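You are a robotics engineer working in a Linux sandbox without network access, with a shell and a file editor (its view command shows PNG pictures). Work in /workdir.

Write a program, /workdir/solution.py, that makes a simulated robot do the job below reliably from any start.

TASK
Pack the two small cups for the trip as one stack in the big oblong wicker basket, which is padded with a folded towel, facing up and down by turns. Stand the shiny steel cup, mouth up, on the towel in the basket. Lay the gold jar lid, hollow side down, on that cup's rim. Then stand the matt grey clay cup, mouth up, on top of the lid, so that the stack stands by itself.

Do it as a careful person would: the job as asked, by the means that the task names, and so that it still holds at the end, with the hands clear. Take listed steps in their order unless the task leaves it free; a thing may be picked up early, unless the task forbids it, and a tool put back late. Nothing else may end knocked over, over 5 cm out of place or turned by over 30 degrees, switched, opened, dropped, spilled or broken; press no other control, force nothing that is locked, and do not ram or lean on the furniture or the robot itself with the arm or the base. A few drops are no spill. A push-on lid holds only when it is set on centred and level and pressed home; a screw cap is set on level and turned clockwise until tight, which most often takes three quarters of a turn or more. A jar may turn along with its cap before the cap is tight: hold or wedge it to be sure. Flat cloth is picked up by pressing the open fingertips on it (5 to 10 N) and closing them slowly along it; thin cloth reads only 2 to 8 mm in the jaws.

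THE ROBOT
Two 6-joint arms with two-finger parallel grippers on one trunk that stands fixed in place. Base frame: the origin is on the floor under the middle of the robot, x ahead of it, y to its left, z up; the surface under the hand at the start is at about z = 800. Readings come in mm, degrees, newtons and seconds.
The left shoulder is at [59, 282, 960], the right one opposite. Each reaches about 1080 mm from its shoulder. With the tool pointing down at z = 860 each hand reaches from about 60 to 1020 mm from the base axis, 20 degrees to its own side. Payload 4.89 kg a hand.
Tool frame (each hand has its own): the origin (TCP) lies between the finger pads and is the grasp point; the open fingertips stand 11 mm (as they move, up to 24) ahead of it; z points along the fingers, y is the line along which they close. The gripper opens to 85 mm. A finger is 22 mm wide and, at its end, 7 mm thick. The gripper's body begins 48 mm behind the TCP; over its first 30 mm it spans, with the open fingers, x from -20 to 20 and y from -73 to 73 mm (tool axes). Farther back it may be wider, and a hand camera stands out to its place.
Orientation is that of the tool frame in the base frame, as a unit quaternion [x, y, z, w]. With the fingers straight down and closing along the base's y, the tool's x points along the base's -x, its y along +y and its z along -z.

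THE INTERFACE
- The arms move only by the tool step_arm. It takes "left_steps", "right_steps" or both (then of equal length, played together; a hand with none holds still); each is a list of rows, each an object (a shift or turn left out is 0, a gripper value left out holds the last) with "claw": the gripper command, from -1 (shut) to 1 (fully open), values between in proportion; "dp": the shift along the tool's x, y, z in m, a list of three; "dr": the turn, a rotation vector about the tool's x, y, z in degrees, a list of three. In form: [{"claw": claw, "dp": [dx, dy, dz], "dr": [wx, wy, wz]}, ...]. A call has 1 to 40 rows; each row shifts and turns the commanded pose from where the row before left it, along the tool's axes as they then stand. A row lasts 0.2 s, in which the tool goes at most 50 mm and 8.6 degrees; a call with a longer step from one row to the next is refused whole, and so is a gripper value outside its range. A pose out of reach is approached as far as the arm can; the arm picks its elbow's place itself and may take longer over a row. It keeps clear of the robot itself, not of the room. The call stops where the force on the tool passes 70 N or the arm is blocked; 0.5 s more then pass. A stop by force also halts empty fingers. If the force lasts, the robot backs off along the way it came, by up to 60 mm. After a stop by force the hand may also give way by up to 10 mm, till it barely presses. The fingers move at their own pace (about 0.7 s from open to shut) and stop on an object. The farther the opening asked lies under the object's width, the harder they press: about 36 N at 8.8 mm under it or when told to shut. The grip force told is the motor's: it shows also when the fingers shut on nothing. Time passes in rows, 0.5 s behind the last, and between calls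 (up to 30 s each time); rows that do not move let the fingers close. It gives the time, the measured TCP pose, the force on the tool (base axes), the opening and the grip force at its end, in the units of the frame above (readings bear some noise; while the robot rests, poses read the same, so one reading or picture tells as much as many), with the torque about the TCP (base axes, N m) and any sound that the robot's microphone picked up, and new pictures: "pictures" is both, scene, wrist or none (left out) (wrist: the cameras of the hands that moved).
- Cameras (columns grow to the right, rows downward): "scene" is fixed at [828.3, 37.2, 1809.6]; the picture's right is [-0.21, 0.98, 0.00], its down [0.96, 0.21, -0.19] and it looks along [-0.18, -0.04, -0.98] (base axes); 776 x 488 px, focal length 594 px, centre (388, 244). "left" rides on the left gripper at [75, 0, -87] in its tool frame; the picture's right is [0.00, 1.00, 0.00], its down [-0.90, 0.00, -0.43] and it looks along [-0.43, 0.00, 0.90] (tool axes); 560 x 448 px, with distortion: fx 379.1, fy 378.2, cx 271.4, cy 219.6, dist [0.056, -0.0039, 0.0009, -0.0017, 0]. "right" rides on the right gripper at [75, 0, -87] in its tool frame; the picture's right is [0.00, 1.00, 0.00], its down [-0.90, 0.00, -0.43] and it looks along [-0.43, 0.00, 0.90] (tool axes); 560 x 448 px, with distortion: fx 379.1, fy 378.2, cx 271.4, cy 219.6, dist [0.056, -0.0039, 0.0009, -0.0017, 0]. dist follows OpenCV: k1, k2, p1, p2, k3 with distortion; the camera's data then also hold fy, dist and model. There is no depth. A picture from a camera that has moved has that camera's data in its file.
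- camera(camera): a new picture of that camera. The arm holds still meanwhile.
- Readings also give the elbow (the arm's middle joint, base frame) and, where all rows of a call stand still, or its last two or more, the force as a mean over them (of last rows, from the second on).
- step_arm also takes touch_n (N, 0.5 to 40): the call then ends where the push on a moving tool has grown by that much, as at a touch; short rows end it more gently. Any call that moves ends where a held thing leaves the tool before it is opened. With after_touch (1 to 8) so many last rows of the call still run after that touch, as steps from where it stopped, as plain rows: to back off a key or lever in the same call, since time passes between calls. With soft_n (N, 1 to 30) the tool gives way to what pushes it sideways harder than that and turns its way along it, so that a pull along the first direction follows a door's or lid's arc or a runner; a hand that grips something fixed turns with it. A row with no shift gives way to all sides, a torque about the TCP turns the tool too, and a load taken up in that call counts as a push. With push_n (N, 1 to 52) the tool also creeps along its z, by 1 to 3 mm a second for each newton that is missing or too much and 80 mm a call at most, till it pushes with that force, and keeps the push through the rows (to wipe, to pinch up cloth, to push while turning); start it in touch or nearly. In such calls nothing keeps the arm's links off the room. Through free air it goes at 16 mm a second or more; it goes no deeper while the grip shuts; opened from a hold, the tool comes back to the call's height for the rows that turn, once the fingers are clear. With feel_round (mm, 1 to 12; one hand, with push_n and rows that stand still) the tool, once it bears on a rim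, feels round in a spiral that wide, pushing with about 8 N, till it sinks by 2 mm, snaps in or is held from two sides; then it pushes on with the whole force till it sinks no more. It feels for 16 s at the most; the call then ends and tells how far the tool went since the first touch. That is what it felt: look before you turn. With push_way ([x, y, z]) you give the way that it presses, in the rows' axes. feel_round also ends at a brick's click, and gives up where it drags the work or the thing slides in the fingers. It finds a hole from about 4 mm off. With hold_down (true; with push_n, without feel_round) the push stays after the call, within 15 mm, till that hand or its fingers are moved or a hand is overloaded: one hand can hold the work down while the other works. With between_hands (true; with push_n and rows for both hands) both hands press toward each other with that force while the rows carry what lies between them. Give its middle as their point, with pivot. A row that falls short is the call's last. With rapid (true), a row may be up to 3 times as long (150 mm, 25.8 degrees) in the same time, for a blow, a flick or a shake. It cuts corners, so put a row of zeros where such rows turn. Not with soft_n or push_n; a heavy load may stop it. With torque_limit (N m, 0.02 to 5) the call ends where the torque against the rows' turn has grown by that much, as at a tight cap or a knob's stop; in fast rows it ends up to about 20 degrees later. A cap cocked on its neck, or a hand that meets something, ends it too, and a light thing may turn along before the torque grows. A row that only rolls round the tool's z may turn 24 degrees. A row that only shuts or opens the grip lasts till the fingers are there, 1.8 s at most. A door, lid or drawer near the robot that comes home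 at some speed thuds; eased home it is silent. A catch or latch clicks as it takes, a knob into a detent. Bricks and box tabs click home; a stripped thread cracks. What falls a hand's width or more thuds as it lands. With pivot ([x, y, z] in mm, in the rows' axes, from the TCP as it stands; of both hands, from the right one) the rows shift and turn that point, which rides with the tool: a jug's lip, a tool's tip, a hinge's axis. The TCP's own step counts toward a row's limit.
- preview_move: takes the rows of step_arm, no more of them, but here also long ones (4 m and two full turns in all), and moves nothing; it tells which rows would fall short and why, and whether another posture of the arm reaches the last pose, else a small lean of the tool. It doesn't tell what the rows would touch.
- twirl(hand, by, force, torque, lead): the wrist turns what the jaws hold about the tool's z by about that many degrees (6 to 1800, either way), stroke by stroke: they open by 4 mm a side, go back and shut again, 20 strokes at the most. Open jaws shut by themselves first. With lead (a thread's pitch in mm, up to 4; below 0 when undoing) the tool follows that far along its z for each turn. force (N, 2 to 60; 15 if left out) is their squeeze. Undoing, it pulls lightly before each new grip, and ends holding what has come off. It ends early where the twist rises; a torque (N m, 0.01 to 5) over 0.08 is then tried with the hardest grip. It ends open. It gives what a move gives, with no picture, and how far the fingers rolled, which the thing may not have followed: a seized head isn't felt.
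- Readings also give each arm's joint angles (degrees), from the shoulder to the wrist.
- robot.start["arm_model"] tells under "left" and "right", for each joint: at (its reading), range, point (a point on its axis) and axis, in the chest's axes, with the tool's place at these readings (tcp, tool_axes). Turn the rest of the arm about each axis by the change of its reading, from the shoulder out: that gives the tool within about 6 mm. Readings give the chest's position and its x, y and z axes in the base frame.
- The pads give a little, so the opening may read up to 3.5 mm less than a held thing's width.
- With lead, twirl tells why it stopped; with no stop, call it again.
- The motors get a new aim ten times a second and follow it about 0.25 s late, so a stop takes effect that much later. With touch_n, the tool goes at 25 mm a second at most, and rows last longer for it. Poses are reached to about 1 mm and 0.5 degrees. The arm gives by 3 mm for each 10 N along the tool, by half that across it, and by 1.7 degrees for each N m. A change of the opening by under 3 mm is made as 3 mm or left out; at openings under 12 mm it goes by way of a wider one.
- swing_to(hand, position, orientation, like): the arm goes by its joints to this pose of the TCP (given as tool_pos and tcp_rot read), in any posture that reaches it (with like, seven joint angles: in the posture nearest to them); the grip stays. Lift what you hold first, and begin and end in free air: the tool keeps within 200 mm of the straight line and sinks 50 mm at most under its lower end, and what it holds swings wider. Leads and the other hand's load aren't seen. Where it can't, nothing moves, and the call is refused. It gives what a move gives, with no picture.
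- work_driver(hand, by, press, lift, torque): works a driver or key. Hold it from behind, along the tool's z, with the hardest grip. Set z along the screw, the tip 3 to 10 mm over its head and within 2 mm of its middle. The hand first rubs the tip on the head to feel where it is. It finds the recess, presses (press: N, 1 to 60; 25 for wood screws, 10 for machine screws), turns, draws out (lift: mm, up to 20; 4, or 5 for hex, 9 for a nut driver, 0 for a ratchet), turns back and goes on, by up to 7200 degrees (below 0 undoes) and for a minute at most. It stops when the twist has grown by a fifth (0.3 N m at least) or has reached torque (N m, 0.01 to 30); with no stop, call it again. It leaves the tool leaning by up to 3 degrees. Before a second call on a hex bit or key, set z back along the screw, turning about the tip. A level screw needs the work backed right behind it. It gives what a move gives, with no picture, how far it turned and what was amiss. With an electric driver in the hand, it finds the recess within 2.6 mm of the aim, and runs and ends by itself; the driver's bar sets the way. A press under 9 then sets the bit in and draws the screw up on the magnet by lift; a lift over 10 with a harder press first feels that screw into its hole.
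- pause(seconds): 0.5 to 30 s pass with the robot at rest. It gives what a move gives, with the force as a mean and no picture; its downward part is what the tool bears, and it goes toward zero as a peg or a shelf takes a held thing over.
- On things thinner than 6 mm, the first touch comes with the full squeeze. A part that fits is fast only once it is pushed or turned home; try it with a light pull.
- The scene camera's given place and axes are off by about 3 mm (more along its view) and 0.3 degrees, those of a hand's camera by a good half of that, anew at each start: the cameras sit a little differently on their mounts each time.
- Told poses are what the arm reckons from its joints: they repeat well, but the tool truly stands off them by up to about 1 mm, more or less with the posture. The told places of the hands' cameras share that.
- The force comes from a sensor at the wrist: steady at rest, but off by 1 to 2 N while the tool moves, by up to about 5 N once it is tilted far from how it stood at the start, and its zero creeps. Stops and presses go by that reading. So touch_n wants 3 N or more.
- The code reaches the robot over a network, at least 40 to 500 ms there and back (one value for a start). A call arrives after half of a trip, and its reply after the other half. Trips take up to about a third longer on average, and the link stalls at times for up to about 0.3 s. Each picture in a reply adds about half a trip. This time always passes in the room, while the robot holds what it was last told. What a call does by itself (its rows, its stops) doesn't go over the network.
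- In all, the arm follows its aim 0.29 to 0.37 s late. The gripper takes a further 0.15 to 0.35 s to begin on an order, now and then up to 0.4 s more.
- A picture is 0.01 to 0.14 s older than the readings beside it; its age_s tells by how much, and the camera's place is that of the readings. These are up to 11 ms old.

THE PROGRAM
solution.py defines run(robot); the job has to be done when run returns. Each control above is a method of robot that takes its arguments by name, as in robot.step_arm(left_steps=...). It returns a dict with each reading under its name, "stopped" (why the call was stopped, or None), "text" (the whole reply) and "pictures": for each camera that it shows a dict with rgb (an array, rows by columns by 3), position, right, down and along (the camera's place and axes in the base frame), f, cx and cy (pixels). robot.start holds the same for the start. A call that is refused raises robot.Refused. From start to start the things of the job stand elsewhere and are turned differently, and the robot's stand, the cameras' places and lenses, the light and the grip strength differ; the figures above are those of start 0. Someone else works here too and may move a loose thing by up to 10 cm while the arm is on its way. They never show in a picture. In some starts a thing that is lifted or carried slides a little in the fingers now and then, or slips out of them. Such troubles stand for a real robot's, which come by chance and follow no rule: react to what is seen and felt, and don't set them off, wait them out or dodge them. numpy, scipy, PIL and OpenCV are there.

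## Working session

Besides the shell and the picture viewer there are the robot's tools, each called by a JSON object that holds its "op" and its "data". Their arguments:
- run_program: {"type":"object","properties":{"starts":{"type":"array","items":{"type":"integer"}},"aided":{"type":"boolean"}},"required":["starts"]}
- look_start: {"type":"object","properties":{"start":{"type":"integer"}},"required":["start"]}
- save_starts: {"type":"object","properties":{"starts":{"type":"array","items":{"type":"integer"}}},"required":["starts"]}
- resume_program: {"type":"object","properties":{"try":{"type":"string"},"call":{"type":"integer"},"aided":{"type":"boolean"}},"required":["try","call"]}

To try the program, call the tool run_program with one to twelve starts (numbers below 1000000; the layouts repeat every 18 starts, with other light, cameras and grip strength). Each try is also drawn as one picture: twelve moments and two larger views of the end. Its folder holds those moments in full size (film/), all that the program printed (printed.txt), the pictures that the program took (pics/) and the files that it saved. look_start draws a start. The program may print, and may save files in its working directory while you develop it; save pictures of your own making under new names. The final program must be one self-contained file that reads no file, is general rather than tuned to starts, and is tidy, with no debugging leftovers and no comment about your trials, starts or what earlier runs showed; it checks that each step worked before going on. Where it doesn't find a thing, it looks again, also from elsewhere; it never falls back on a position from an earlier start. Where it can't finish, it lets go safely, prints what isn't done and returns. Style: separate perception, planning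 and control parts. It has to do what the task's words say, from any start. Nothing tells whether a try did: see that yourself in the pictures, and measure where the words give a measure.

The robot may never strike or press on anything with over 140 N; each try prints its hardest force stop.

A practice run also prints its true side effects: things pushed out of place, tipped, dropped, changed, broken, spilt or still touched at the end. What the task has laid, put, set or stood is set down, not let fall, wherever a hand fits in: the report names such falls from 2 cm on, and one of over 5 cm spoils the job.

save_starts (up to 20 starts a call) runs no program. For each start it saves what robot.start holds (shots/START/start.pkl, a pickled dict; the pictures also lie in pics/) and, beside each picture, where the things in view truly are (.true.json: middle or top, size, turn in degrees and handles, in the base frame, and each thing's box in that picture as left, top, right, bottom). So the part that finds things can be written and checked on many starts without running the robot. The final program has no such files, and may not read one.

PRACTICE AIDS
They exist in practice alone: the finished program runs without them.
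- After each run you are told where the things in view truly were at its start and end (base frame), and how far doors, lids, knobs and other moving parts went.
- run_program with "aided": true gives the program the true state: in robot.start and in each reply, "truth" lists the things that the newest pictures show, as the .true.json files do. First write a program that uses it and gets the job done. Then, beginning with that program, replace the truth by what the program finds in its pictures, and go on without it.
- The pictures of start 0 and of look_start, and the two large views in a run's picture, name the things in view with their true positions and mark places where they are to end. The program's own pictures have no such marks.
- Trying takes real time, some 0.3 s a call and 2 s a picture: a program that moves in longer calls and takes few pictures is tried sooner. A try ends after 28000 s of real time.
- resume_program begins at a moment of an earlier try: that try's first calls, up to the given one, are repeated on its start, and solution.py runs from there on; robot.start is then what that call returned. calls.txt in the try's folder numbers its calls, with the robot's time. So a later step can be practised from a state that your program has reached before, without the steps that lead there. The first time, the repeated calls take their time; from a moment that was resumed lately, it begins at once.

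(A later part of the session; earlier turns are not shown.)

{"op": "run_program", "data": {"starts": [5,7,10,11,13,14,15,16,17,18], "aided": true}}

```text
start 5: the program ran to its end; ended at 33 s after 20 calls; force stops 0; side effects: none; picture: runs/010_start5/film.png
truly, at the start (base frame, mm): dosing cup middle [900.0, -100.0, 830.0], turned 0.0 degrees; folded tea towel middle [850.0, 180.0, 816.0], turned 0.0 degrees; lid middle [800.0, -80.0, 807.0], turned 0.0 degrees; unfired clay cup middle [900.0, -200.0, 828.0], turned 0.0 degrees; banding wheel head middle [607.0, 220.0, 885.0], turned to -0.0 degrees (shut 0.0, open 360.0); banding wheel middle [600.0, 220.0, 830.0], turned 90.0 degrees; slip brush middle [503.0, 80.0, 804.0], turned 0.0 degrees; plain terracotta pot middle [550.0, 380.0, 846.0], turned 0.0 degrees; stapler arm middle [520.0, -369.0, 841.0], turned to -0.0 degrees (shut 0.0, open 9.0); stapler middle [520.0, -370.0, 816.0], turned 90.0 degrees; card reader middle [670.0, -233.0, 827.0], turned 90.0 degrees; tape dispenser middle [620.0, -370.0, 836.0], turned 95.0 degrees; white slip tin middle [700.0, 0.0, 809.0], turned 0.0 degrees; card reader five key middle [711.0, -233.0, 831.0], slid to -0.0 (shut 0.0, open 2.0); sheet of wrapping paper middle [590.0, -100.0, 800.0], its own corners [[713.0, -196.0, 800.0], [706.0, 4.0, 800.0], [467.0, -4.0, 801.0], [474.0, -204.0, 800.0]], 100% lying open; cone of red wool middle [740.0, 420.0, 865.0], turned 0.0 degrees
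truly, at the end (base frame, mm): dosing cup middle [900.0, -100.0, 830.0], turned 0.0 degrees; folded tea towel middle [850.0, 180.0, 816.0], turned 0.0 degrees; lid middle [800.0, -80.0, 807.0], turned 0.0 degrees; unfired clay cup middle [900.0, -200.0, 828.0], turned 0.0 degrees; spare jar lid middle [520.0, 520.0, 872.0], turned -90.0 degrees; stapler arm middle [520.0, -369.0, 841.0], turned to -0.0 degrees (shut 0.0, open 9.0); plain terracotta pot middle [550.0, 380.0, 846.0], turned 0.0 degrees; spare jar middle [520.0, 520.0, 837.0], turned -90.0 degrees; stapler middle [520.0, -370.0, 816.0], turned 90.0 degrees; banding wheel head middle [607.0, 220.0, 885.0], turned to -0.0 degrees (shut 0.0, open 360.0); tape dispenser middle [620.0, -370.0, 836.0], turned 95.0 degrees; cone of red wool middle [740.0, 420.0, 865.0], turned 0.0 degrees; banding wheel middle [600.0, 220.0, 830.0], turned 90.0 degrees; card reader middle [670.0, -233.0, 827.0], turned 90.0 degrees; yarn core middle [720.0, 540.0, 842.0], turned 0.0 degrees; card reader five key middle [711.0, -233.0, 831.0], slid to -0.0 (shut 0.0, open 2.0)
truly, parts that move: banding wheel head turns from 0 (shut) to 360 (open) degrees: -0 at the start, -0 to -0 on the way, -0 at the end; stapler arm turns from 0 (shut) to 9 (open) degrees: -0 at the start, -0 to -0 on the way, -0 at the end; card reader five key slides from 0 (shut) to 2 (open) mm: -0 at the start, -0 to -0 on the way, -0 at the end; card reader cancel key slides from 0 (shut) to 2 (open) mm: -0 at the start, -0 to -0 on the way, -0 at the end; card reader enter key slides from 0 (shut) to 2 (open) mm: -0 at the start, -0 to -0 on the way, -0 at the end; calculator 8 key slides from 0 (shut) to 3 (open) mm: -0 at the start, -0 to -0 on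 the way, -0 at the end; calculator 9 key slides from 0 (shut) to 3 (open) mm: -0 at the start, -0 to -0 on the way, -0 at the end; calculator 7 key slides from 0 (shut) to 3 (open) mm: -0 at the start, -0 to -0 on the way, -0 at the end

start 7: the program ran to its end; ended at 35 s after 20 calls; force stops 0; side effects: none; picture: runs/010_start7/film.png
truly, at the start (base frame, mm): dosing cup middle [950.0, -100.0, 830.0], turned 0.0 degrees; folded tea towel middle [900.0, 180.0, 816.0], turned 0.0 degrees; lid middle [850.0, -80.0, 807.0], turned 0.0 degrees; unfired clay cup middle [950.0, -200.0, 828.0], turned 0.0 degrees; banding wheel head middle [657.0, 220.0, 885.0], turned to -0.0 degrees (shut 0.0, open 360.0); stapler arm middle [570.0, -369.0, 841.0], turned to -0.0 degrees (shut 0.0, open 9.0); stapler middle [570.0, -370.0, 816.0], turned 90.0 degrees; card reader middle [720.0, -233.0, 827.0], turned 90.0 degrees; banding wheel middle [650.0, 220.0, 830.0], turned 90.0 degrees; tape dispenser middle [670.0, -370.0, 836.0], turned 95.0 degrees; slip brush middle [553.0, 80.0, 804.0], turned 0.0 degrees; plain terracotta pot middle [600.0, 380.0, 846.0], turned 0.0 degrees; sheet of wrapping paper middle [640.0, -100.0, 800.0], its own corners [[763.0, -196.0, 800.0], [756.0, 4.0, 800.0], [517.0, -4.0, 801.0], [524.0, -204.0, 800.0]], 100% lying open; card reader five key middle [761.0, -233.0, 831.0], slid to -0.0 (shut 0.0, open 2.0); card reader cancel key middle [793.0, -249.0, 825.0], slid to -0.0 (shut 0.0, open 2.0); card reader enter key middle [793.0, -216.0, 825.0], slid to -0.0 (shut 0.0, open 2.0)
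truly, at the end (base frame, mm): dosing cup middle [950.0, -100.0, 830.0], turned 0.0 degrees; folded tea towel middle [900.0, 180.0, 816.0], turned 0.0 degrees; lid middle [850.0, -80.0, 807.0], turned 0.0 degrees; unfired clay cup middle [950.0, -200.0, 828.0], turned 0.0 degrees; spare jar lid middle [570.0, 520.0, 872.0], turned -90.0 degrees; stapler arm middle [570.0, -369.0, 841.0], turned to -0.0 degrees (shut 0.0, open 9.0); plain terracotta pot middle [600.0, 380.0, 846.0], turned 0.0 degrees; spare jar middle [570.0, 520.0, 837.0], turned -90.0 degrees; stapler middle [570.0, -370.0, 816.0], turned 90.0 degrees; banding wheel head middle [657.0, 220.0, 885.0], turned to -0.0 degrees (shut 0.0, open 360.0); seed bead jar lid middle [590.0, 620.0, 872.0], turned -90.0 degrees; tape dispenser middle [670.0, -370.0, 836.0], turned 95.0 degrees; seed bead jar middle [590.0, 620.0, 837.0], turned -90.0 degrees; banding wheel middle [650.0, 220.0, 830.0], turned 90.0 degrees; cone of red wool middle [790.0, 420.0, 865.0], turned 0.0 degrees; card reader middle [720.0, -233.0, 827.0], turned 90.0 degrees
truly, parts that move: banding wheel head turns from 0 (shut) to 360 (open) degrees: -0 at the start, -0 to -0 on the way, -0 at the end; stapler arm turns from 0 (shut) to 9 (open) degrees: -0 at the start, -0 to -0 on the way, -0 at the end; card reader five key slides from 0 (shut) to 2 (open) mm: -0 at the start, -0 to -0 on the way, -0 at the end; card reader cancel key slides from 0 (shut) to 2 (open) mm: -0 at the start, -0 to -0 on the way, -0 at the end; card reader enter key slides from 0 (shut) to 2 (open) mm: -0 at the start, -0 to -0 on the way, -0 at the end; calculator 8 key slides from 0 (shut) to 3 (open) mm: -0 at the start, -0 to -0 on the way,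 -0 at the end; calculator 9 key slides from 0 (shut) to 3 (open) mm: -0 at the start, -0 to -0 on the way, -0 at the end; calculator 7 key slides from 0 (shut) to 3 (open) mm: -0 at the start, -0 to -0 on the way, -0 at the end

start 10: the program ran to its end; ended at 35 s after 20 calls; force stops 0; side effects: none; picture: runs/010_start10/film.png
truly, at the start (base frame, mm): dosing cup middle [900.0, -150.0, 830.0], turned 0.0 degrees; folded tea towel middle [850.0, 130.0, 816.0], turned 0.0 degrees; lid middle [800.0, -130.0, 807.0], turned 0.0 degrees; unfired clay cup middle [900.0, -250.0, 828.0], turned 0.0 degrees; banding wheel head middle [607.0, 170.0, 885.0], turned to -0.0 degrees (shut 0.0, open 360.0); banding wheel middle [600.0, 170.0, 830.0], turned 90.0 degrees; stapler arm middle [520.0, -419.0, 841.0], turned to -0.0 degrees (shut 0.0, open 9.0); tape dispenser middle [620.0, -420.0, 836.0], turned 95.0 degrees; card reader middle [670.0, -283.0, 827.0], turned 90.0 degrees; card reader five key middle [711.0, -283.0, 831.0], slid to -0.0 (shut 0.0, open 2.0); slip brush middle [503.0, 30.0, 804.0], turned 0.0 degrees; card reader cancel key middle [743.0, -299.0, 825.0], slid to -0.0 (shut 0.0, open 2.0); card reader enter key middle [743.0, -266.0, 825.0], slid to -0.0 (shut 0.0, open 2.0); stapler middle [520.0, -420.0, 816.0], turned 90.0 degrees; plain terracotta pot middle [550.0, 330.0, 846.0], turned 0.0 degrees; calculator 9 key middle [830.0, -354.0, 824.0], slid to -0.0 (shut 0.0, open 3.0)
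truly, at the end (base frame, mm): dosing cup middle [900.0, -150.0, 830.0], turned 0.0 degrees; folded tea towel middle [850.0, 130.0, 816.0], turned 0.0 degrees; lid middle [800.0, -130.0, 807.0], turned 0.0 degrees; unfired clay cup middle [900.0, -250.0, 828.0], turned 0.0 degrees; spare jar lid middle [520.0, 470.0, 872.0], turned -90.0 degrees; stapler arm middle [520.0, -419.0, 841.0], turned to -0.0 degrees (shut 0.0, open 9.0); plain terracotta pot middle [550.0, 330.0, 846.0], turned 0.0 degrees; spare jar middle [520.0, 470.0, 837.0], turned -90.0 degrees; stapler middle [520.0, -420.0, 816.0], turned 90.0 degrees; tape dispenser middle [620.0, -420.0, 836.0], turned 95.0 degrees; seed bead jar middle [540.0, 570.0, 837.0], turned -90.0 degrees; banding wheel head middle [607.0, 170.0, 885.0], turned to -0.0 degrees (shut 0.0, open 360.0); card reader middle [670.0, -283.0, 827.0], turned 90.0 degrees; cone of red wool middle [740.0, 370.0, 865.0], turned 0.0 degrees; yarn core middle [720.0, 490.0, 842.0], turned 0.0 degrees; card reader five key middle [711.0, -283.0, 831.0], slid to -0.0 (shut 0.0, open 2.0)
truly, parts that move: banding wheel head turns from 0 (shut) to 360 (open) degrees: -0 at the start, -0 to -0 on the way, -0 at the end; stapler arm turns from 0 (shut) to 9 (open) degrees: -0 at the start, -0 to -0 on the way, -0 at the end; card reader five key slides from 0 (shut) to 2 (open) mm: -0 at the start, -0 to -0 on the way, -0 at the end; card reader cancel key slides from 0 (shut) to 2 (open) mm: -0 at the start, -0 to -0 on the way, -0 at the end; card reader enter key slides from 0 (shut) to 2 (open) mm: -0 at the start, -0 to -0 on the way, -0 at the end; calculator 9 key slides from 0 (shut) to 3 (open) mm: -0 at the start, -0 to -0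 on the way, -0 at the end; calculator clear key slides from 0 (shut) to 3 (open) mm: -0 at the start, -0 to -0 on the way, -0 at the end; calculator times key slides from 0 (shut) to 3 (open) mm: -0 at the start, -0 to -0 on the way, -0 at the end

start 11: the program ran to its end; ended at 28 s after 20 calls; force stops 0; side effects: none; picture: runs/010_start11/film.png
truly, at the start (base frame, mm): dosing cup middle [850.0, -100.0, 830.0], turned 0.0 degrees; folded tea towel middle [800.0, 180.0, 816.0], turned 0.0 degrees; lid middle [750.0, -80.0, 807.0], turned 0.0 degrees; unfired clay cup middle [850.0, -200.0, 828.0], turned 0.0 degrees; banding wheel head middle [557.0, 220.0, 885.0], turned to -0.0 degrees (shut 0.0, open 360.0); banding wheel middle [550.0, 220.0, 830.0], turned 90.0 degrees; slip brush middle [453.0, 80.0, 804.0], turned 0.0 degrees; white slip tin middle [650.0, 0.0, 809.0], turned 0.0 degrees; plain terracotta pot middle [500.0, 380.0, 846.0], turned 0.0 degrees; tape dispenser middle [570.0, -370.0, 836.0], turned 95.0 degrees; wicker basket middle [800.0, 180.0, 865.0], turned 90.0 degrees; stapler arm middle [470.0, -369.0, 841.0], turned to -0.0 degrees (shut 0.0, open 9.0); card reader five key middle [661.0, -233.0, 831.0], slid to -0.0 (shut 0.0, open 2.0); card reader cancel key middle [693.0, -249.0, 825.0], slid to -0.0 (shut 0.0, open 2.0); sheet of wrapping paper middle [540.0, -100.0, 800.0], its own corners [[663.0, -196.0, 800.0], [656.0, 4.0, 800.0], [417.0, -4.0, 801.0], [424.0, -204.0, 800.0]], 100% lying open; calculator 7 key middle [780.0, -366.0, 824.0], slid to -0.0 (shut 0.0, open 3.0)
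truly, at the end (base frame, mm): dosing cup middle [850.0, -100.0, 830.0], turned 0.0 degrees; folded tea towel middle [800.0, 180.0, 816.0], turned 0.0 degrees; lid middle [750.0, -80.0, 807.0], turned 0.0 degrees; unfired clay cup middle [850.0, -200.0, 828.0], turned 0.0 degrees; stapler arm middle [470.0, -369.0, 841.0], turned to -0.0 degrees (shut 0.0, open 9.0); plain terracotta pot middle [500.0, 380.0, 846.0], turned 0.0 degrees; banding wheel head middle [557.0, 220.0, 885.0], turned to -0.0 degrees (shut 0.0, open 360.0); stapler middle [470.0, -370.0, 816.0], turned 90.0 degrees; tape dispenser middle [570.0, -370.0, 836.0], turned 95.0 degrees; cone of red wool middle [690.0, 420.0, 865.0], turned 0.0 degrees; banding wheel middle [550.0, 220.0, 830.0], turned 90.0 degrees; yarn core middle [670.0, 540.0, 842.0], turned 0.0 degrees; card reader middle [620.0, -233.0, 827.0], turned 90.0 degrees; card reader five key middle [661.0, -233.0, 831.0], slid to -0.0 (shut 0.0, open 2.0); yarn core middle [670.0, 600.0, 842.0], turned 0.0 degrees; card reader cancel key middle [693.0, -249.0, 825.0], slid to -0.0 (shut 0.0, open 2.0)
truly, parts that move: banding wheel head turns from 0 (shut) to 360 (open) degrees: -0 at the start, -0 to -0 on the way, -0 at the end; stapler arm turns from 0 (shut) to 9 (open) degrees: -0 at the start, -0 to -0 on the way, -0 at the end; card reader five key slides from 0 (shut) to 2 (open) mm: -0 at the start, -0 to -0 on the way, -0 at the end; card reader cancel key slides from 0 (shut) to 2 (open) mm: -0 at the start, -0 to -0 on the way, -0 at the end; calculator 7 key slides from 0 (shut) to 3 (open) mm: -0 at the start, -0 to -0 on the way, -0 at the end; card reader enter key slides from 0 (shut) to 2 (open) mm: -0 at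 the start, -0 to -0 on the way, -0 at the end; calculator 8 key slides from 0 (shut) to 3 (open) mm: -0 at the start, -0 to -0 on the way, -0 at the end; calculator 9 key slides from 0 (shut) to 3 (open) mm: -0 at the start, -0 to -0 on the way, -0 at the end

start 13: the program ran to its end; ended at 32 s after 20 calls; force stops 0; side effects: none; picture: runs/010_start13/film.png
truly, at the start (base frame, mm): dosing cup middle [900.0, -150.0, 830.0], turned 0.0 degrees; folded tea towel middle [850.0, 130.0, 816.0], turned 0.0 degrees; lid middle [800.0, -130.0, 807.0], turned 0.0 degrees; unfired clay cup middle [900.0, -250.0, 828.0], turned 0.0 degrees; banding wheel head middle [607.0, 170.0, 885.0], turned to -0.0 degrees (shut 0.0, open 360.0); card reader middle [670.0, -283.0, 827.0], turned 90.0 degrees; card reader five key middle [711.0, -283.0, 831.0], slid to -0.0 (shut 0.0, open 2.0); stapler arm middle [520.0, -419.0, 841.0], turned to -0.0 degrees (shut 0.0, open 9.0); tape dispenser middle [620.0, -420.0, 836.0], turned 95.0 degrees; card reader cancel key middle [743.0, -299.0, 825.0], slid to -0.0 (shut 0.0, open 2.0); card reader enter key middle [743.0, -266.0, 825.0], slid to -0.0 (shut 0.0, open 2.0); banding wheel middle [600.0, 170.0, 830.0], turned 90.0 degrees; slip brush middle [503.0, 30.0, 804.0], turned 0.0 degrees; stapler middle [520.0, -420.0, 816.0], turned 90.0 degrees; calculator clear key middle [830.0, -323.0, 824.0], slid to -0.0 (shut 0.0, open 3.0); calculator 9 key middle [830.0, -354.0, 824.0], slid to -0.0 (shut 0.0, open 3.0)
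truly, at the end (base frame, mm): dosing cup middle [900.0, -150.0, 830.0], turned 0.0 degrees; folded tea towel middle [850.0, 130.0, 816.0], turned 0.0 degrees; lid middle [800.0, -130.0, 807.0], turned 0.0 degrees; unfired clay cup middle [900.0, -250.0, 828.0], turned 0.0 degrees; spare jar lid middle [520.0, 470.0, 872.0], turned -90.0 degrees; stapler arm middle [520.0, -419.0, 841.0], turned to -0.0 degrees (shut 0.0, open 9.0); plain terracotta pot middle [550.0, 330.0, 846.0], turned 0.0 degrees; spare jar middle [520.0, 470.0, 837.0], turned -90.0 degrees; seed bead jar lid middle [540.0, 570.0, 872.0], turned -90.0 degrees; stapler middle [520.0, -420.0, 816.0], turned 90.0 degrees; tape dispenser middle [620.0, -420.0, 836.0], turned 95.0 degrees; seed bead jar middle [540.0, 570.0, 837.0], turned -90.0 degrees; banding wheel head middle [607.0, 170.0, 885.0], turned to -0.0 degrees (shut 0.0, open 360.0); card reader middle [670.0, -283.0, 827.0], turned 90.0 degrees; cone of red wool middle [740.0, 370.0, 865.0], turned 0.0 degrees; yarn core middle [720.0, 490.0, 842.0], turned 0.0 degrees
truly, parts that move: banding wheel head turns from 0 (shut) to 360 (open) degrees: -0 at the start, -0 to -0 on the way, -0 at the end; card reader five key slides from 0 (shut) to 2 (open) mm: -0 at the start, -0 to -0 on the way, -0 at the end; stapler arm turns from 0 (shut) to 9 (open) degrees: -0 at the start, -0 to -0 on the way, -0 at the end; card reader cancel key slides from 0 (shut) to 2 (open) mm: -0 at the start, -0 to -0 on the way, -0 at the end; card reader enter key slides from 0 (shut) to 2 (open) mm: -0 at the start, -0 to -0 on the way, -0 at the end; calculator clear key slides from 0 (shut) to 3 (open) mm: -0 at the start, -0 to -0 on the way,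 -0 at the end; calculator 9 key slides from 0 (shut) to 3 (open) mm: -0 at the start, -0 to -0 on the way, -0 at the end; calculator times key slides from 0 (shut) to 3 (open) mm: -0 at the start, -0 to -0 on the way, -0 at the end

start 14: the program ran to its end; ended at 26 s after 20 calls; force stops 0; side effects: none; picture: runs/010_start14/film.png
truly, at the start (base frame, mm): dosing cup middle [950.0, -150.0, 830.0], turned 0.0 degrees; folded tea towel middle [900.0, 130.0, 816.0], turned 0.0 degrees; lid middle [850.0, -130.0, 807.0], turned 0.0 degrees; unfired clay cup middle [950.0, -250.0, 828.0], turned 0.0 degrees; stapler arm middle [570.0, -419.0, 841.0], turned to -0.0 degrees (shut 0.0, open 9.0); banding wheel head middle [657.0, 170.0, 885.0], turned to -0.0 degrees (shut 0.0, open 360.0); tape dispenser middle [670.0, -420.0, 836.0], turned 95.0 degrees; stapler middle [570.0, -420.0, 816.0], turned 90.0 degrees; plain terracotta pot middle [600.0, 330.0, 846.0], turned 0.0 degrees; card reader middle [720.0, -283.0, 827.0], turned 90.0 degrees; card reader five key middle [761.0, -283.0, 831.0], slid to -0.0 (shut 0.0, open 2.0); banding wheel middle [650.0, 170.0, 830.0], turned 90.0 degrees; card reader cancel key middle [793.0, -299.0, 825.0], slid to -0.0 (shut 0.0, open 2.0); calculator 7 key middle [880.0, -416.0, 824.0], slid to -0.0 (shut 0.0, open 3.0); calculator 8 key middle [880.0, -385.0, 824.0], slid to -0.0 (shut 0.0, open 3.0); card reader enter key middle [793.0, -266.0, 825.0], slid to -0.0 (shut 0.0, open 2.0)
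truly, at the end (base frame, mm): dosing cup middle [950.0, -150.0, 830.0], turned 0.0 degrees; folded tea towel middle [900.0, 130.0, 816.0], turned 0.0 degrees; lid middle [850.0, -130.0, 807.0], turned 0.0 degrees; unfired clay cup middle [950.0, -250.0, 828.0], turned 0.0 degrees; spare jar lid middle [570.0, 470.0, 872.0], turned -90.0 degrees; stapler arm middle [570.0, -419.0, 841.0], turned to -0.0 degrees (shut 0.0, open 9.0); spare jar middle [570.0, 470.0, 837.0], turned -90.0 degrees; plain terracotta pot middle [600.0, 330.0, 846.0], turned 0.0 degrees; seed bead jar lid middle [590.0, 570.0, 872.0], turned -90.0 degrees; stapler middle [570.0, -420.0, 816.0], turned 90.0 degrees; seed bead jar middle [590.0, 570.0, 837.0], turned -90.0 degrees; tape dispenser middle [670.0, -420.0, 836.0], turned 95.0 degrees; banding wheel head middle [657.0, 170.0, 885.0], turned to -0.0 degrees (shut 0.0, open 360.0); card reader middle [720.0, -283.0, 827.0], turned 90.0 degrees; cone of red wool middle [790.0, 370.0, 865.0], turned 0.0 degrees; yarn core middle [770.0, 490.0, 842.0], turned 0.0 degrees
truly, parts that move: stapler arm turns from 0 (shut) to 9 (open) degrees: -0 at the start, -0 to -0 on the way, -0 at the end; banding wheel head turns from 0 (shut) to 360 (open) degrees: -0 at the start, -0 to -0 on the way, -0 at the end; card reader five key slides from 0 (shut) to 2 (open) mm: -0 at the start, -0 to -0 on the way, -0 at the end; card reader cancel key slides from 0 (shut) to 2 (open) mm: -0 at the start, -0 to -0 on the way, -0 at the end; calculator 7 key slides from 0 (shut) to 3 (open) mm: -0 at the start, -0 to -0 on the way, -0 at the end; calculator 8 key slides from 0 (shut) to 3 (open) mm: -0 at the start, -0 to -0 on the way, -0 at the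 end; card reader enter key slides from 0 (shut) to 2 (open) mm: -0 at the start, -0 to -0 on the way, -0 at the end; calculator clear key slides from 0 (shut) to 3 (open) mm: -0 at the start, -0 to -0 on the way, -0 at the end

start 15: the program ran to its end; ended at 27 s after 20 calls; force stops 0; side effects: none; picture: runs/010_start15/film.png
truly, at the start (base frame, mm): dosing cup middle [850.0, -50.0, 830.0], turned 0.0 degrees; folded tea towel middle [800.0, 230.0, 816.0], turned 0.0 degrees; lid middle [750.0, -30.0, 807.0], turned 0.0 degrees; unfired clay cup middle [850.0, -150.0, 828.0], turned 0.0 degrees; banding wheel head middle [557.0, 270.0, 885.0], turned to -0.0 degrees (shut 0.0, open 360.0); card reader middle [620.0, -183.0, 827.0], turned 90.0 degrees; card reader five key middle [661.0, -183.0, 831.0], slid to -0.0 (shut 0.0, open 2.0); stapler arm middle [470.0, -319.0, 841.0], turned to -0.0 degrees (shut 0.0, open 9.0); tape dispenser middle [570.0, -320.0, 836.0], turned 95.0 degrees; card reader cancel key middle [693.0, -199.0, 825.0], slid to -0.0 (shut 0.0, open 2.0); card reader enter key middle [693.0, -166.0, 825.0], slid to -0.0 (shut 0.0, open 2.0); banding wheel middle [550.0, 270.0, 830.0], turned 90.0 degrees; stapler middle [470.0, -320.0, 816.0], turned 90.0 degrees; sheet of wrapping paper middle [540.0, -50.0, 800.0], its own corners [[663.0, -146.0, 800.0], [656.0, 54.0, 800.0], [417.0, 46.0, 801.0], [424.0, -154.0, 800.0]], 100% lying open; slip brush middle [453.0, 130.0, 804.0], turned 0.0 degrees; wicker basket middle [800.0, 230.0, 865.0], turned 90.0 degrees
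truly, at the end (base frame, mm): dosing cup middle [850.0, -50.0, 830.0], turned 0.0 degrees; folded tea towel middle [800.0, 230.0, 816.0], turned 0.0 degrees; lid middle [750.0, -30.0, 807.0], turned 0.0 degrees; unfired clay cup middle [850.0, -150.0, 828.0], turned 0.0 degrees; banding wheel head middle [557.0, 270.0, 885.0], turned to -0.0 degrees (shut 0.0, open 360.0); plain terracotta pot middle [500.0, 430.0, 846.0], turned 0.0 degrees; stapler arm middle [470.0, -319.0, 841.0], turned to -0.0 degrees (shut 0.0, open 9.0); spare jar lid middle [470.0, 570.0, 872.0], turned -90.0 degrees; tape dispenser middle [570.0, -320.0, 836.0], turned 95.0 degrees; stapler middle [470.0, -320.0, 816.0], turned 90.0 degrees; spare jar middle [470.0, 570.0, 837.0], turned -90.0 degrees; banding wheel middle [550.0, 270.0, 830.0], turned 90.0 degrees; cone of red wool middle [690.0, 470.0, 865.0], turned 0.0 degrees; seed bead jar lid middle [490.0, 670.0, 872.0], turned -90.0 degrees; yarn core middle [670.0, 590.0, 842.0], turned 0.0 degrees; card reader middle [620.0, -183.0, 827.0], turned 90.0 degrees
truly, parts that move: banding wheel head turns from 0 (shut) to 360 (open) degrees: -0 at the start, -0 to -0 on the way, -0 at the end; card reader five key slides from 0 (shut) to 2 (open) mm: -0 at the start, -0 to -0 on the way, -0 at the end; stapler arm turns from 0 (shut) to 9 (open) degrees: -0 at the start, -0 to -0 on the way, -0 at the end; card reader cancel key slides from 0 (shut) to 2 (open) mm: -0 at the start, -0 to -0 on the way, -0 at the end; card reader enter key slides from 0 (shut) to 2 (open) mm: -0 at the start, -0 to -0 on the way, -0 at the end; calculator 4 key slides from 0 (shut) to 3 (open) mm: -0 at the start, -0 to -0 on the way, -0 at the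 end; calculator 7 key slides from 0 (shut) to 3 (open) mm: -0 at the start, -0 to -0 on the way, -0 at the end; calculator 1 key slides from 0 (shut) to 3 (open) mm: -0 at the start, -0 to -0 on the way, -0 at the end

start 16: the program ran to its end; ended at 28 s after 20 calls; force stops 0; side effects: none; picture: runs/010_start16/film.png
truly, at the start (base frame, mm): dosing cup middle [900.0, -100.0, 830.0], turned 0.0 degrees; folded tea towel middle [850.0, 180.0, 816.0], turned 0.0 degrees; lid middle [800.0, -80.0, 807.0], turned 0.0 degrees; unfired clay cup middle [900.0, -200.0, 828.0], turned 0.0 degrees; banding wheel head middle [607.0, 220.0, 885.0], turned to -0.0 degrees (shut 0.0, open 360.0); stapler arm middle [520.0, -369.0, 841.0], turned to -0.0 degrees (shut 0.0, open 9.0); card reader middle [670.0, -233.0, 827.0], turned 90.0 degrees; stapler middle [520.0, -370.0, 816.0], turned 90.0 degrees; sheet of wrapping paper middle [590.0, -100.0, 800.0], its own corners [[713.0, -196.0, 800.0], [706.0, 4.0, 800.0], [467.0, -4.0, 801.0], [474.0, -204.0, 800.0]], 100% lying open; card reader five key middle [711.0, -233.0, 831.0], slid to -0.0 (shut 0.0, open 2.0); tape dispenser middle [620.0, -370.0, 836.0], turned 95.0 degrees; banding wheel middle [600.0, 220.0, 830.0], turned 90.0 degrees; plain terracotta pot middle [550.0, 380.0, 846.0], turned 0.0 degrees; card reader enter key middle [743.0, -216.0, 825.0], slid to -0.0 (shut 0.0, open 2.0); card reader cancel key middle [743.0, -249.0, 825.0], slid to -0.0 (shut 0.0, open 2.0); slip brush middle [503.0, 80.0, 804.0], turned 0.0 degrees
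truly, at the end (base frame, mm): dosing cup middle [900.0, -100.0, 830.0], turned 0.0 degrees; folded tea towel middle [850.0, 180.0, 816.0], turned 0.0 degrees; lid middle [800.0, -80.0, 807.0], turned 0.0 degrees; unfired clay cup middle [900.0, -200.0, 828.0], turned 0.0 degrees; spare jar lid middle [520.0, 520.0, 872.0], turned -90.0 degrees; stapler arm middle [520.0, -369.0, 841.0], turned to -0.0 degrees (shut 0.0, open 9.0); plain terracotta pot middle [550.0, 380.0, 846.0], turned 0.0 degrees; spare jar middle [520.0, 520.0, 837.0], turned -90.0 degrees; stapler middle [520.0, -370.0, 816.0], turned 90.0 degrees; banding wheel head middle [607.0, 220.0, 885.0], turned to -0.0 degrees (shut 0.0, open 360.0); tape dispenser middle [620.0, -370.0, 836.0], turned 95.0 degrees; seed bead jar lid middle [540.0, 620.0, 872.0], turned -90.0 degrees; seed bead jar middle [540.0, 620.0, 837.0], turned -90.0 degrees; cone of red wool middle [740.0, 420.0, 865.0], turned 0.0 degrees; banding wheel middle [600.0, 220.0, 830.0], turned 90.0 degrees; card reader middle [670.0, -233.0, 827.0], turned 90.0 degrees
truly, parts that move: banding wheel head turns from 0 (shut) to 360 (open) degrees: -0 at the start, -0 to -0 on the way, -0 at the end; stapler arm turns from 0 (shut) to 9 (open) degrees: -0 at the start, -0 to -0 on the way, -0 at the end; card reader five key slides from 0 (shut) to 2 (open) mm: -0 at the start, -0 to -0 on the way, -0 at the end; card reader enter key slides from 0 (shut) to 2 (open) mm: -0 at the start, -0 to -0 on the way, -0 at the end; card reader cancel key slides from 0 (shut) to 2 (open) mm: -0 at the start, -0 to -0 on the way, -0 at the end; calculator 8 key slides from 0 (shut) to 3 (open) mm: -0 at the start, -0 to -0 on the way,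 -0 at the end; calculator 9 key slides from 0 (shut) to 3 (open) mm: -0 at the start, -0 to -0 on the way, -0 at the end; calculator 7 key slides from 0 (shut) to 3 (open) mm: -0 at the start, -0 to -0 on the way, -0 at the end

start 17: the program ran to its end; ended at 24 s after 20 calls; force stops 0; side effects: none; picture: runs/010_start17/film.png
truly, at the start (base frame, mm): dosing cup middle [850.0, -150.0, 830.0], turned 0.0 degrees; folded tea towel middle [800.0, 130.0, 816.0], turned 0.0 degrees; lid middle [750.0, -130.0, 807.0], turned 0.0 degrees; unfired clay cup middle [850.0, -250.0, 828.0], turned 0.0 degrees; banding wheel head middle [557.0, 170.0, 885.0], turned to -0.0 degrees (shut 0.0, open 360.0); banding wheel middle [550.0, 170.0, 830.0], turned 90.0 degrees; tape dispenser middle [570.0, -420.0, 836.0], turned 95.0 degrees; plain terracotta pot middle [500.0, 330.0, 846.0], turned 0.0 degrees; stapler arm middle [470.0, -419.0, 841.0], turned to -0.0 degrees (shut 0.0, open 9.0); card reader middle [620.0, -283.0, 827.0], turned 90.0 degrees; card reader five key middle [661.0, -283.0, 831.0], slid to -0.0 (shut 0.0, open 2.0); card reader cancel key middle [693.0, -299.0, 825.0], slid to -0.0 (shut 0.0, open 2.0); cone of red wool middle [690.0, 370.0, 865.0], turned 0.0 degrees; stapler middle [470.0, -420.0, 816.0], turned 90.0 degrees; card reader enter key middle [693.0, -266.0, 825.0], slid to -0.0 (shut 0.0, open 2.0); wicker basket middle [800.0, 130.0, 865.0], turned 90.0 degrees
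truly, at the end (base frame, mm): dosing cup middle [850.0, -150.0, 830.0], turned 0.0 degrees; folded tea towel middle [800.0, 130.0, 816.0], turned 0.0 degrees; lid middle [750.0, -130.0, 807.0], turned 0.0 degrees; unfired clay cup middle [850.0, -250.0, 828.0], turned 0.0 degrees; spare jar lid middle [470.0, 470.0, 872.0], turned -90.0 degrees; stapler arm middle [470.0, -419.0, 841.0], turned to -0.0 degrees (shut 0.0, open 9.0); plain terracotta pot middle [500.0, 330.0, 846.0], turned 0.0 degrees; spare jar middle [470.0, 470.0, 837.0], turned -90.0 degrees; stapler middle [470.0, -420.0, 816.0], turned 90.0 degrees; tape dispenser middle [570.0, -420.0, 836.0], turned 95.0 degrees; seed bead jar middle [490.0, 570.0, 837.0], turned -90.0 degrees; banding wheel head middle [557.0, 170.0, 885.0], turned to -0.0 degrees (shut 0.0, open 360.0); cone of red wool middle [690.0, 370.0, 865.0], turned 0.0 degrees; card reader middle [620.0, -283.0, 827.0], turned 90.0 degrees; yarn core middle [670.0, 490.0, 842.0], turned 0.0 degrees; card reader five key middle [661.0, -283.0, 831.0], slid to -0.0 (shut 0.0, open 2.0)
truly, parts that move: banding wheel head turns from 0 (shut) to 360 (open) degrees: -0 at the start, -0 to -0 on the way, -0 at the end; stapler arm turns from 0 (shut) to 9 (open) degrees: -0 at the start, -0 to -0 on the way, -0 at the end; card reader five key slides from 0 (shut) to 2 (open) mm: -0 at the start, -0 to -0 on the way, -0 at the end; card reader cancel key slides from 0 (shut) to 2 (open) mm: -0 at the start, -0 to -0 on the way, -0 at the end; card reader enter key slides from 0 (shut) to 2 (open) mm: -0 at the start, -0 to -0 on the way, -0 at the end; calculator times key slides from 0 (shut) to 3 (open) mm: -0 at the start, -0 to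 -0 on the way, -0 at the end; calculator clear key slides from 0 (shut) to 3 (open) mm: -0 at the start, -0 to -0 on the way, -0 at the end; calculator 6 key slides from 0 (shut) to 3 (open) mm: -0 at the start, -0 to -0 on the way, -0 at the end

start 18: the program ran to its end; ended at 26 s after 20 calls; force stops 0; side effects: none; picture: runs/010_start18/film.png
truly, at the start (base frame, mm): dosing cup middle [850.0, -50.0, 830.0], turned 0.0 degrees; folded tea towel middle [800.0, 230.0, 816.0], turned 0.0 degrees; lid middle [750.0, -30.0, 807.0], turned 0.0 degrees; unfired clay cup middle [850.0, -150.0, 828.0], turned 0.0 degrees; banding wheel head middle [557.0, 270.0, 885.0], turned to -0.0 degrees (shut 0.0, open 360.0); banding wheel middle [550.0, 270.0, 830.0], turned 90.0 degrees; wicker basket middle [800.0, 230.0, 865.0], turned 90.0 degrees; card reader middle [620.0, -183.0, 827.0], turned 90.0 degrees; stapler arm middle [470.0, -319.0, 841.0], turned to -0.0 degrees (shut 0.0, open 9.0); plain terracotta pot middle [500.0, 430.0, 846.0], turned 0.0 degrees; cone of red wool middle [690.0, 470.0, 865.0], turned 0.0 degrees; card reader five key middle [661.0, -183.0, 831.0], slid to -0.0 (shut 0.0, open 2.0); tape dispenser middle [570.0, -320.0, 836.0], turned 95.0 degrees; stapler middle [470.0, -320.0, 816.0], turned 90.0 degrees; card reader cancel key middle [693.0, -199.0, 825.0], slid to -0.0 (shut 0.0, open 2.0); card reader enter key middle [693.0, -166.0, 825.0], slid to -0.0 (shut 0.0, open 2.0)
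truly, at the end (base frame, mm): dosing cup middle [850.0, -50.0, 830.0], turned 0.0 degrees; folded tea towel middle [800.0, 230.0, 816.0], turned 0.0 degrees; lid middle [750.0, -30.0, 807.0], turned 0.0 degrees; unfired clay cup middle [850.0, -150.0, 828.0], turned 0.0 degrees; banding wheel head middle [557.0, 270.0, 885.0], turned to -0.0 degrees (shut 0.0, open 360.0); plain terracotta pot middle [500.0, 430.0, 846.0], turned 0.0 degrees; stapler arm middle [470.0, -319.0, 841.0], turned to -0.0 degrees (shut 0.0, open 9.0); spare jar lid middle [470.0, 570.0, 872.0], turned -90.0 degrees; tape dispenser middle [570.0, -320.0, 836.0], turned 95.0 degrees; stapler middle [470.0, -320.0, 816.0], turned 90.0 degrees; spare jar middle [470.0, 570.0, 837.0], turned -90.0 degrees; banding wheel middle [550.0, 270.0, 830.0], turned 90.0 degrees; cone of red wool middle [690.0, 470.0, 865.0], turned 0.0 degrees; yarn core middle [670.0, 590.0, 842.0], turned 0.0 degrees; card reader middle [620.0, -183.0, 827.0], turned 90.0 degrees; card reader five key middle [661.0, -183.0, 831.0], slid to -0.0 (shut 0.0, open 2.0)
truly, parts that move: banding wheel head turns from 0 (shut) to 360 (open) degrees: -0 at the start, -0 to -0 on the way, -0 at the end; stapler arm turns from 0 (shut) to 9 (open) degrees: -0 at the start, -0 to -0 on the way, -0 at the end; card reader five key slides from 0 (shut) to 2 (open) mm: -0 at the start, -0 to -0 on the way, -0 at the end; card reader cancel key slides from 0 (shut) to 2 (open) mm: -0 at the start, -0 to -0 on the way, -0 at the end; card reader enter key slides from 0 (shut) to 2 (open) mm: -0 at the start, -0 to -0 on the way, -0 at the end; calculator 7 key slides from 0 (shut) to 3 (open) mm: -0 at the start, -0 to -0 on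 the way, -0 at the end; calculator 4 key slides from 0 (shut) to 3 (open) mm: -0 at the start, -0 to -0 on the way, -0 at the end; calculator 1 key slides from 0 (shut) to 3 (open) mm: -0 at the start, -0 to -0 on the way, -0 at the end
```

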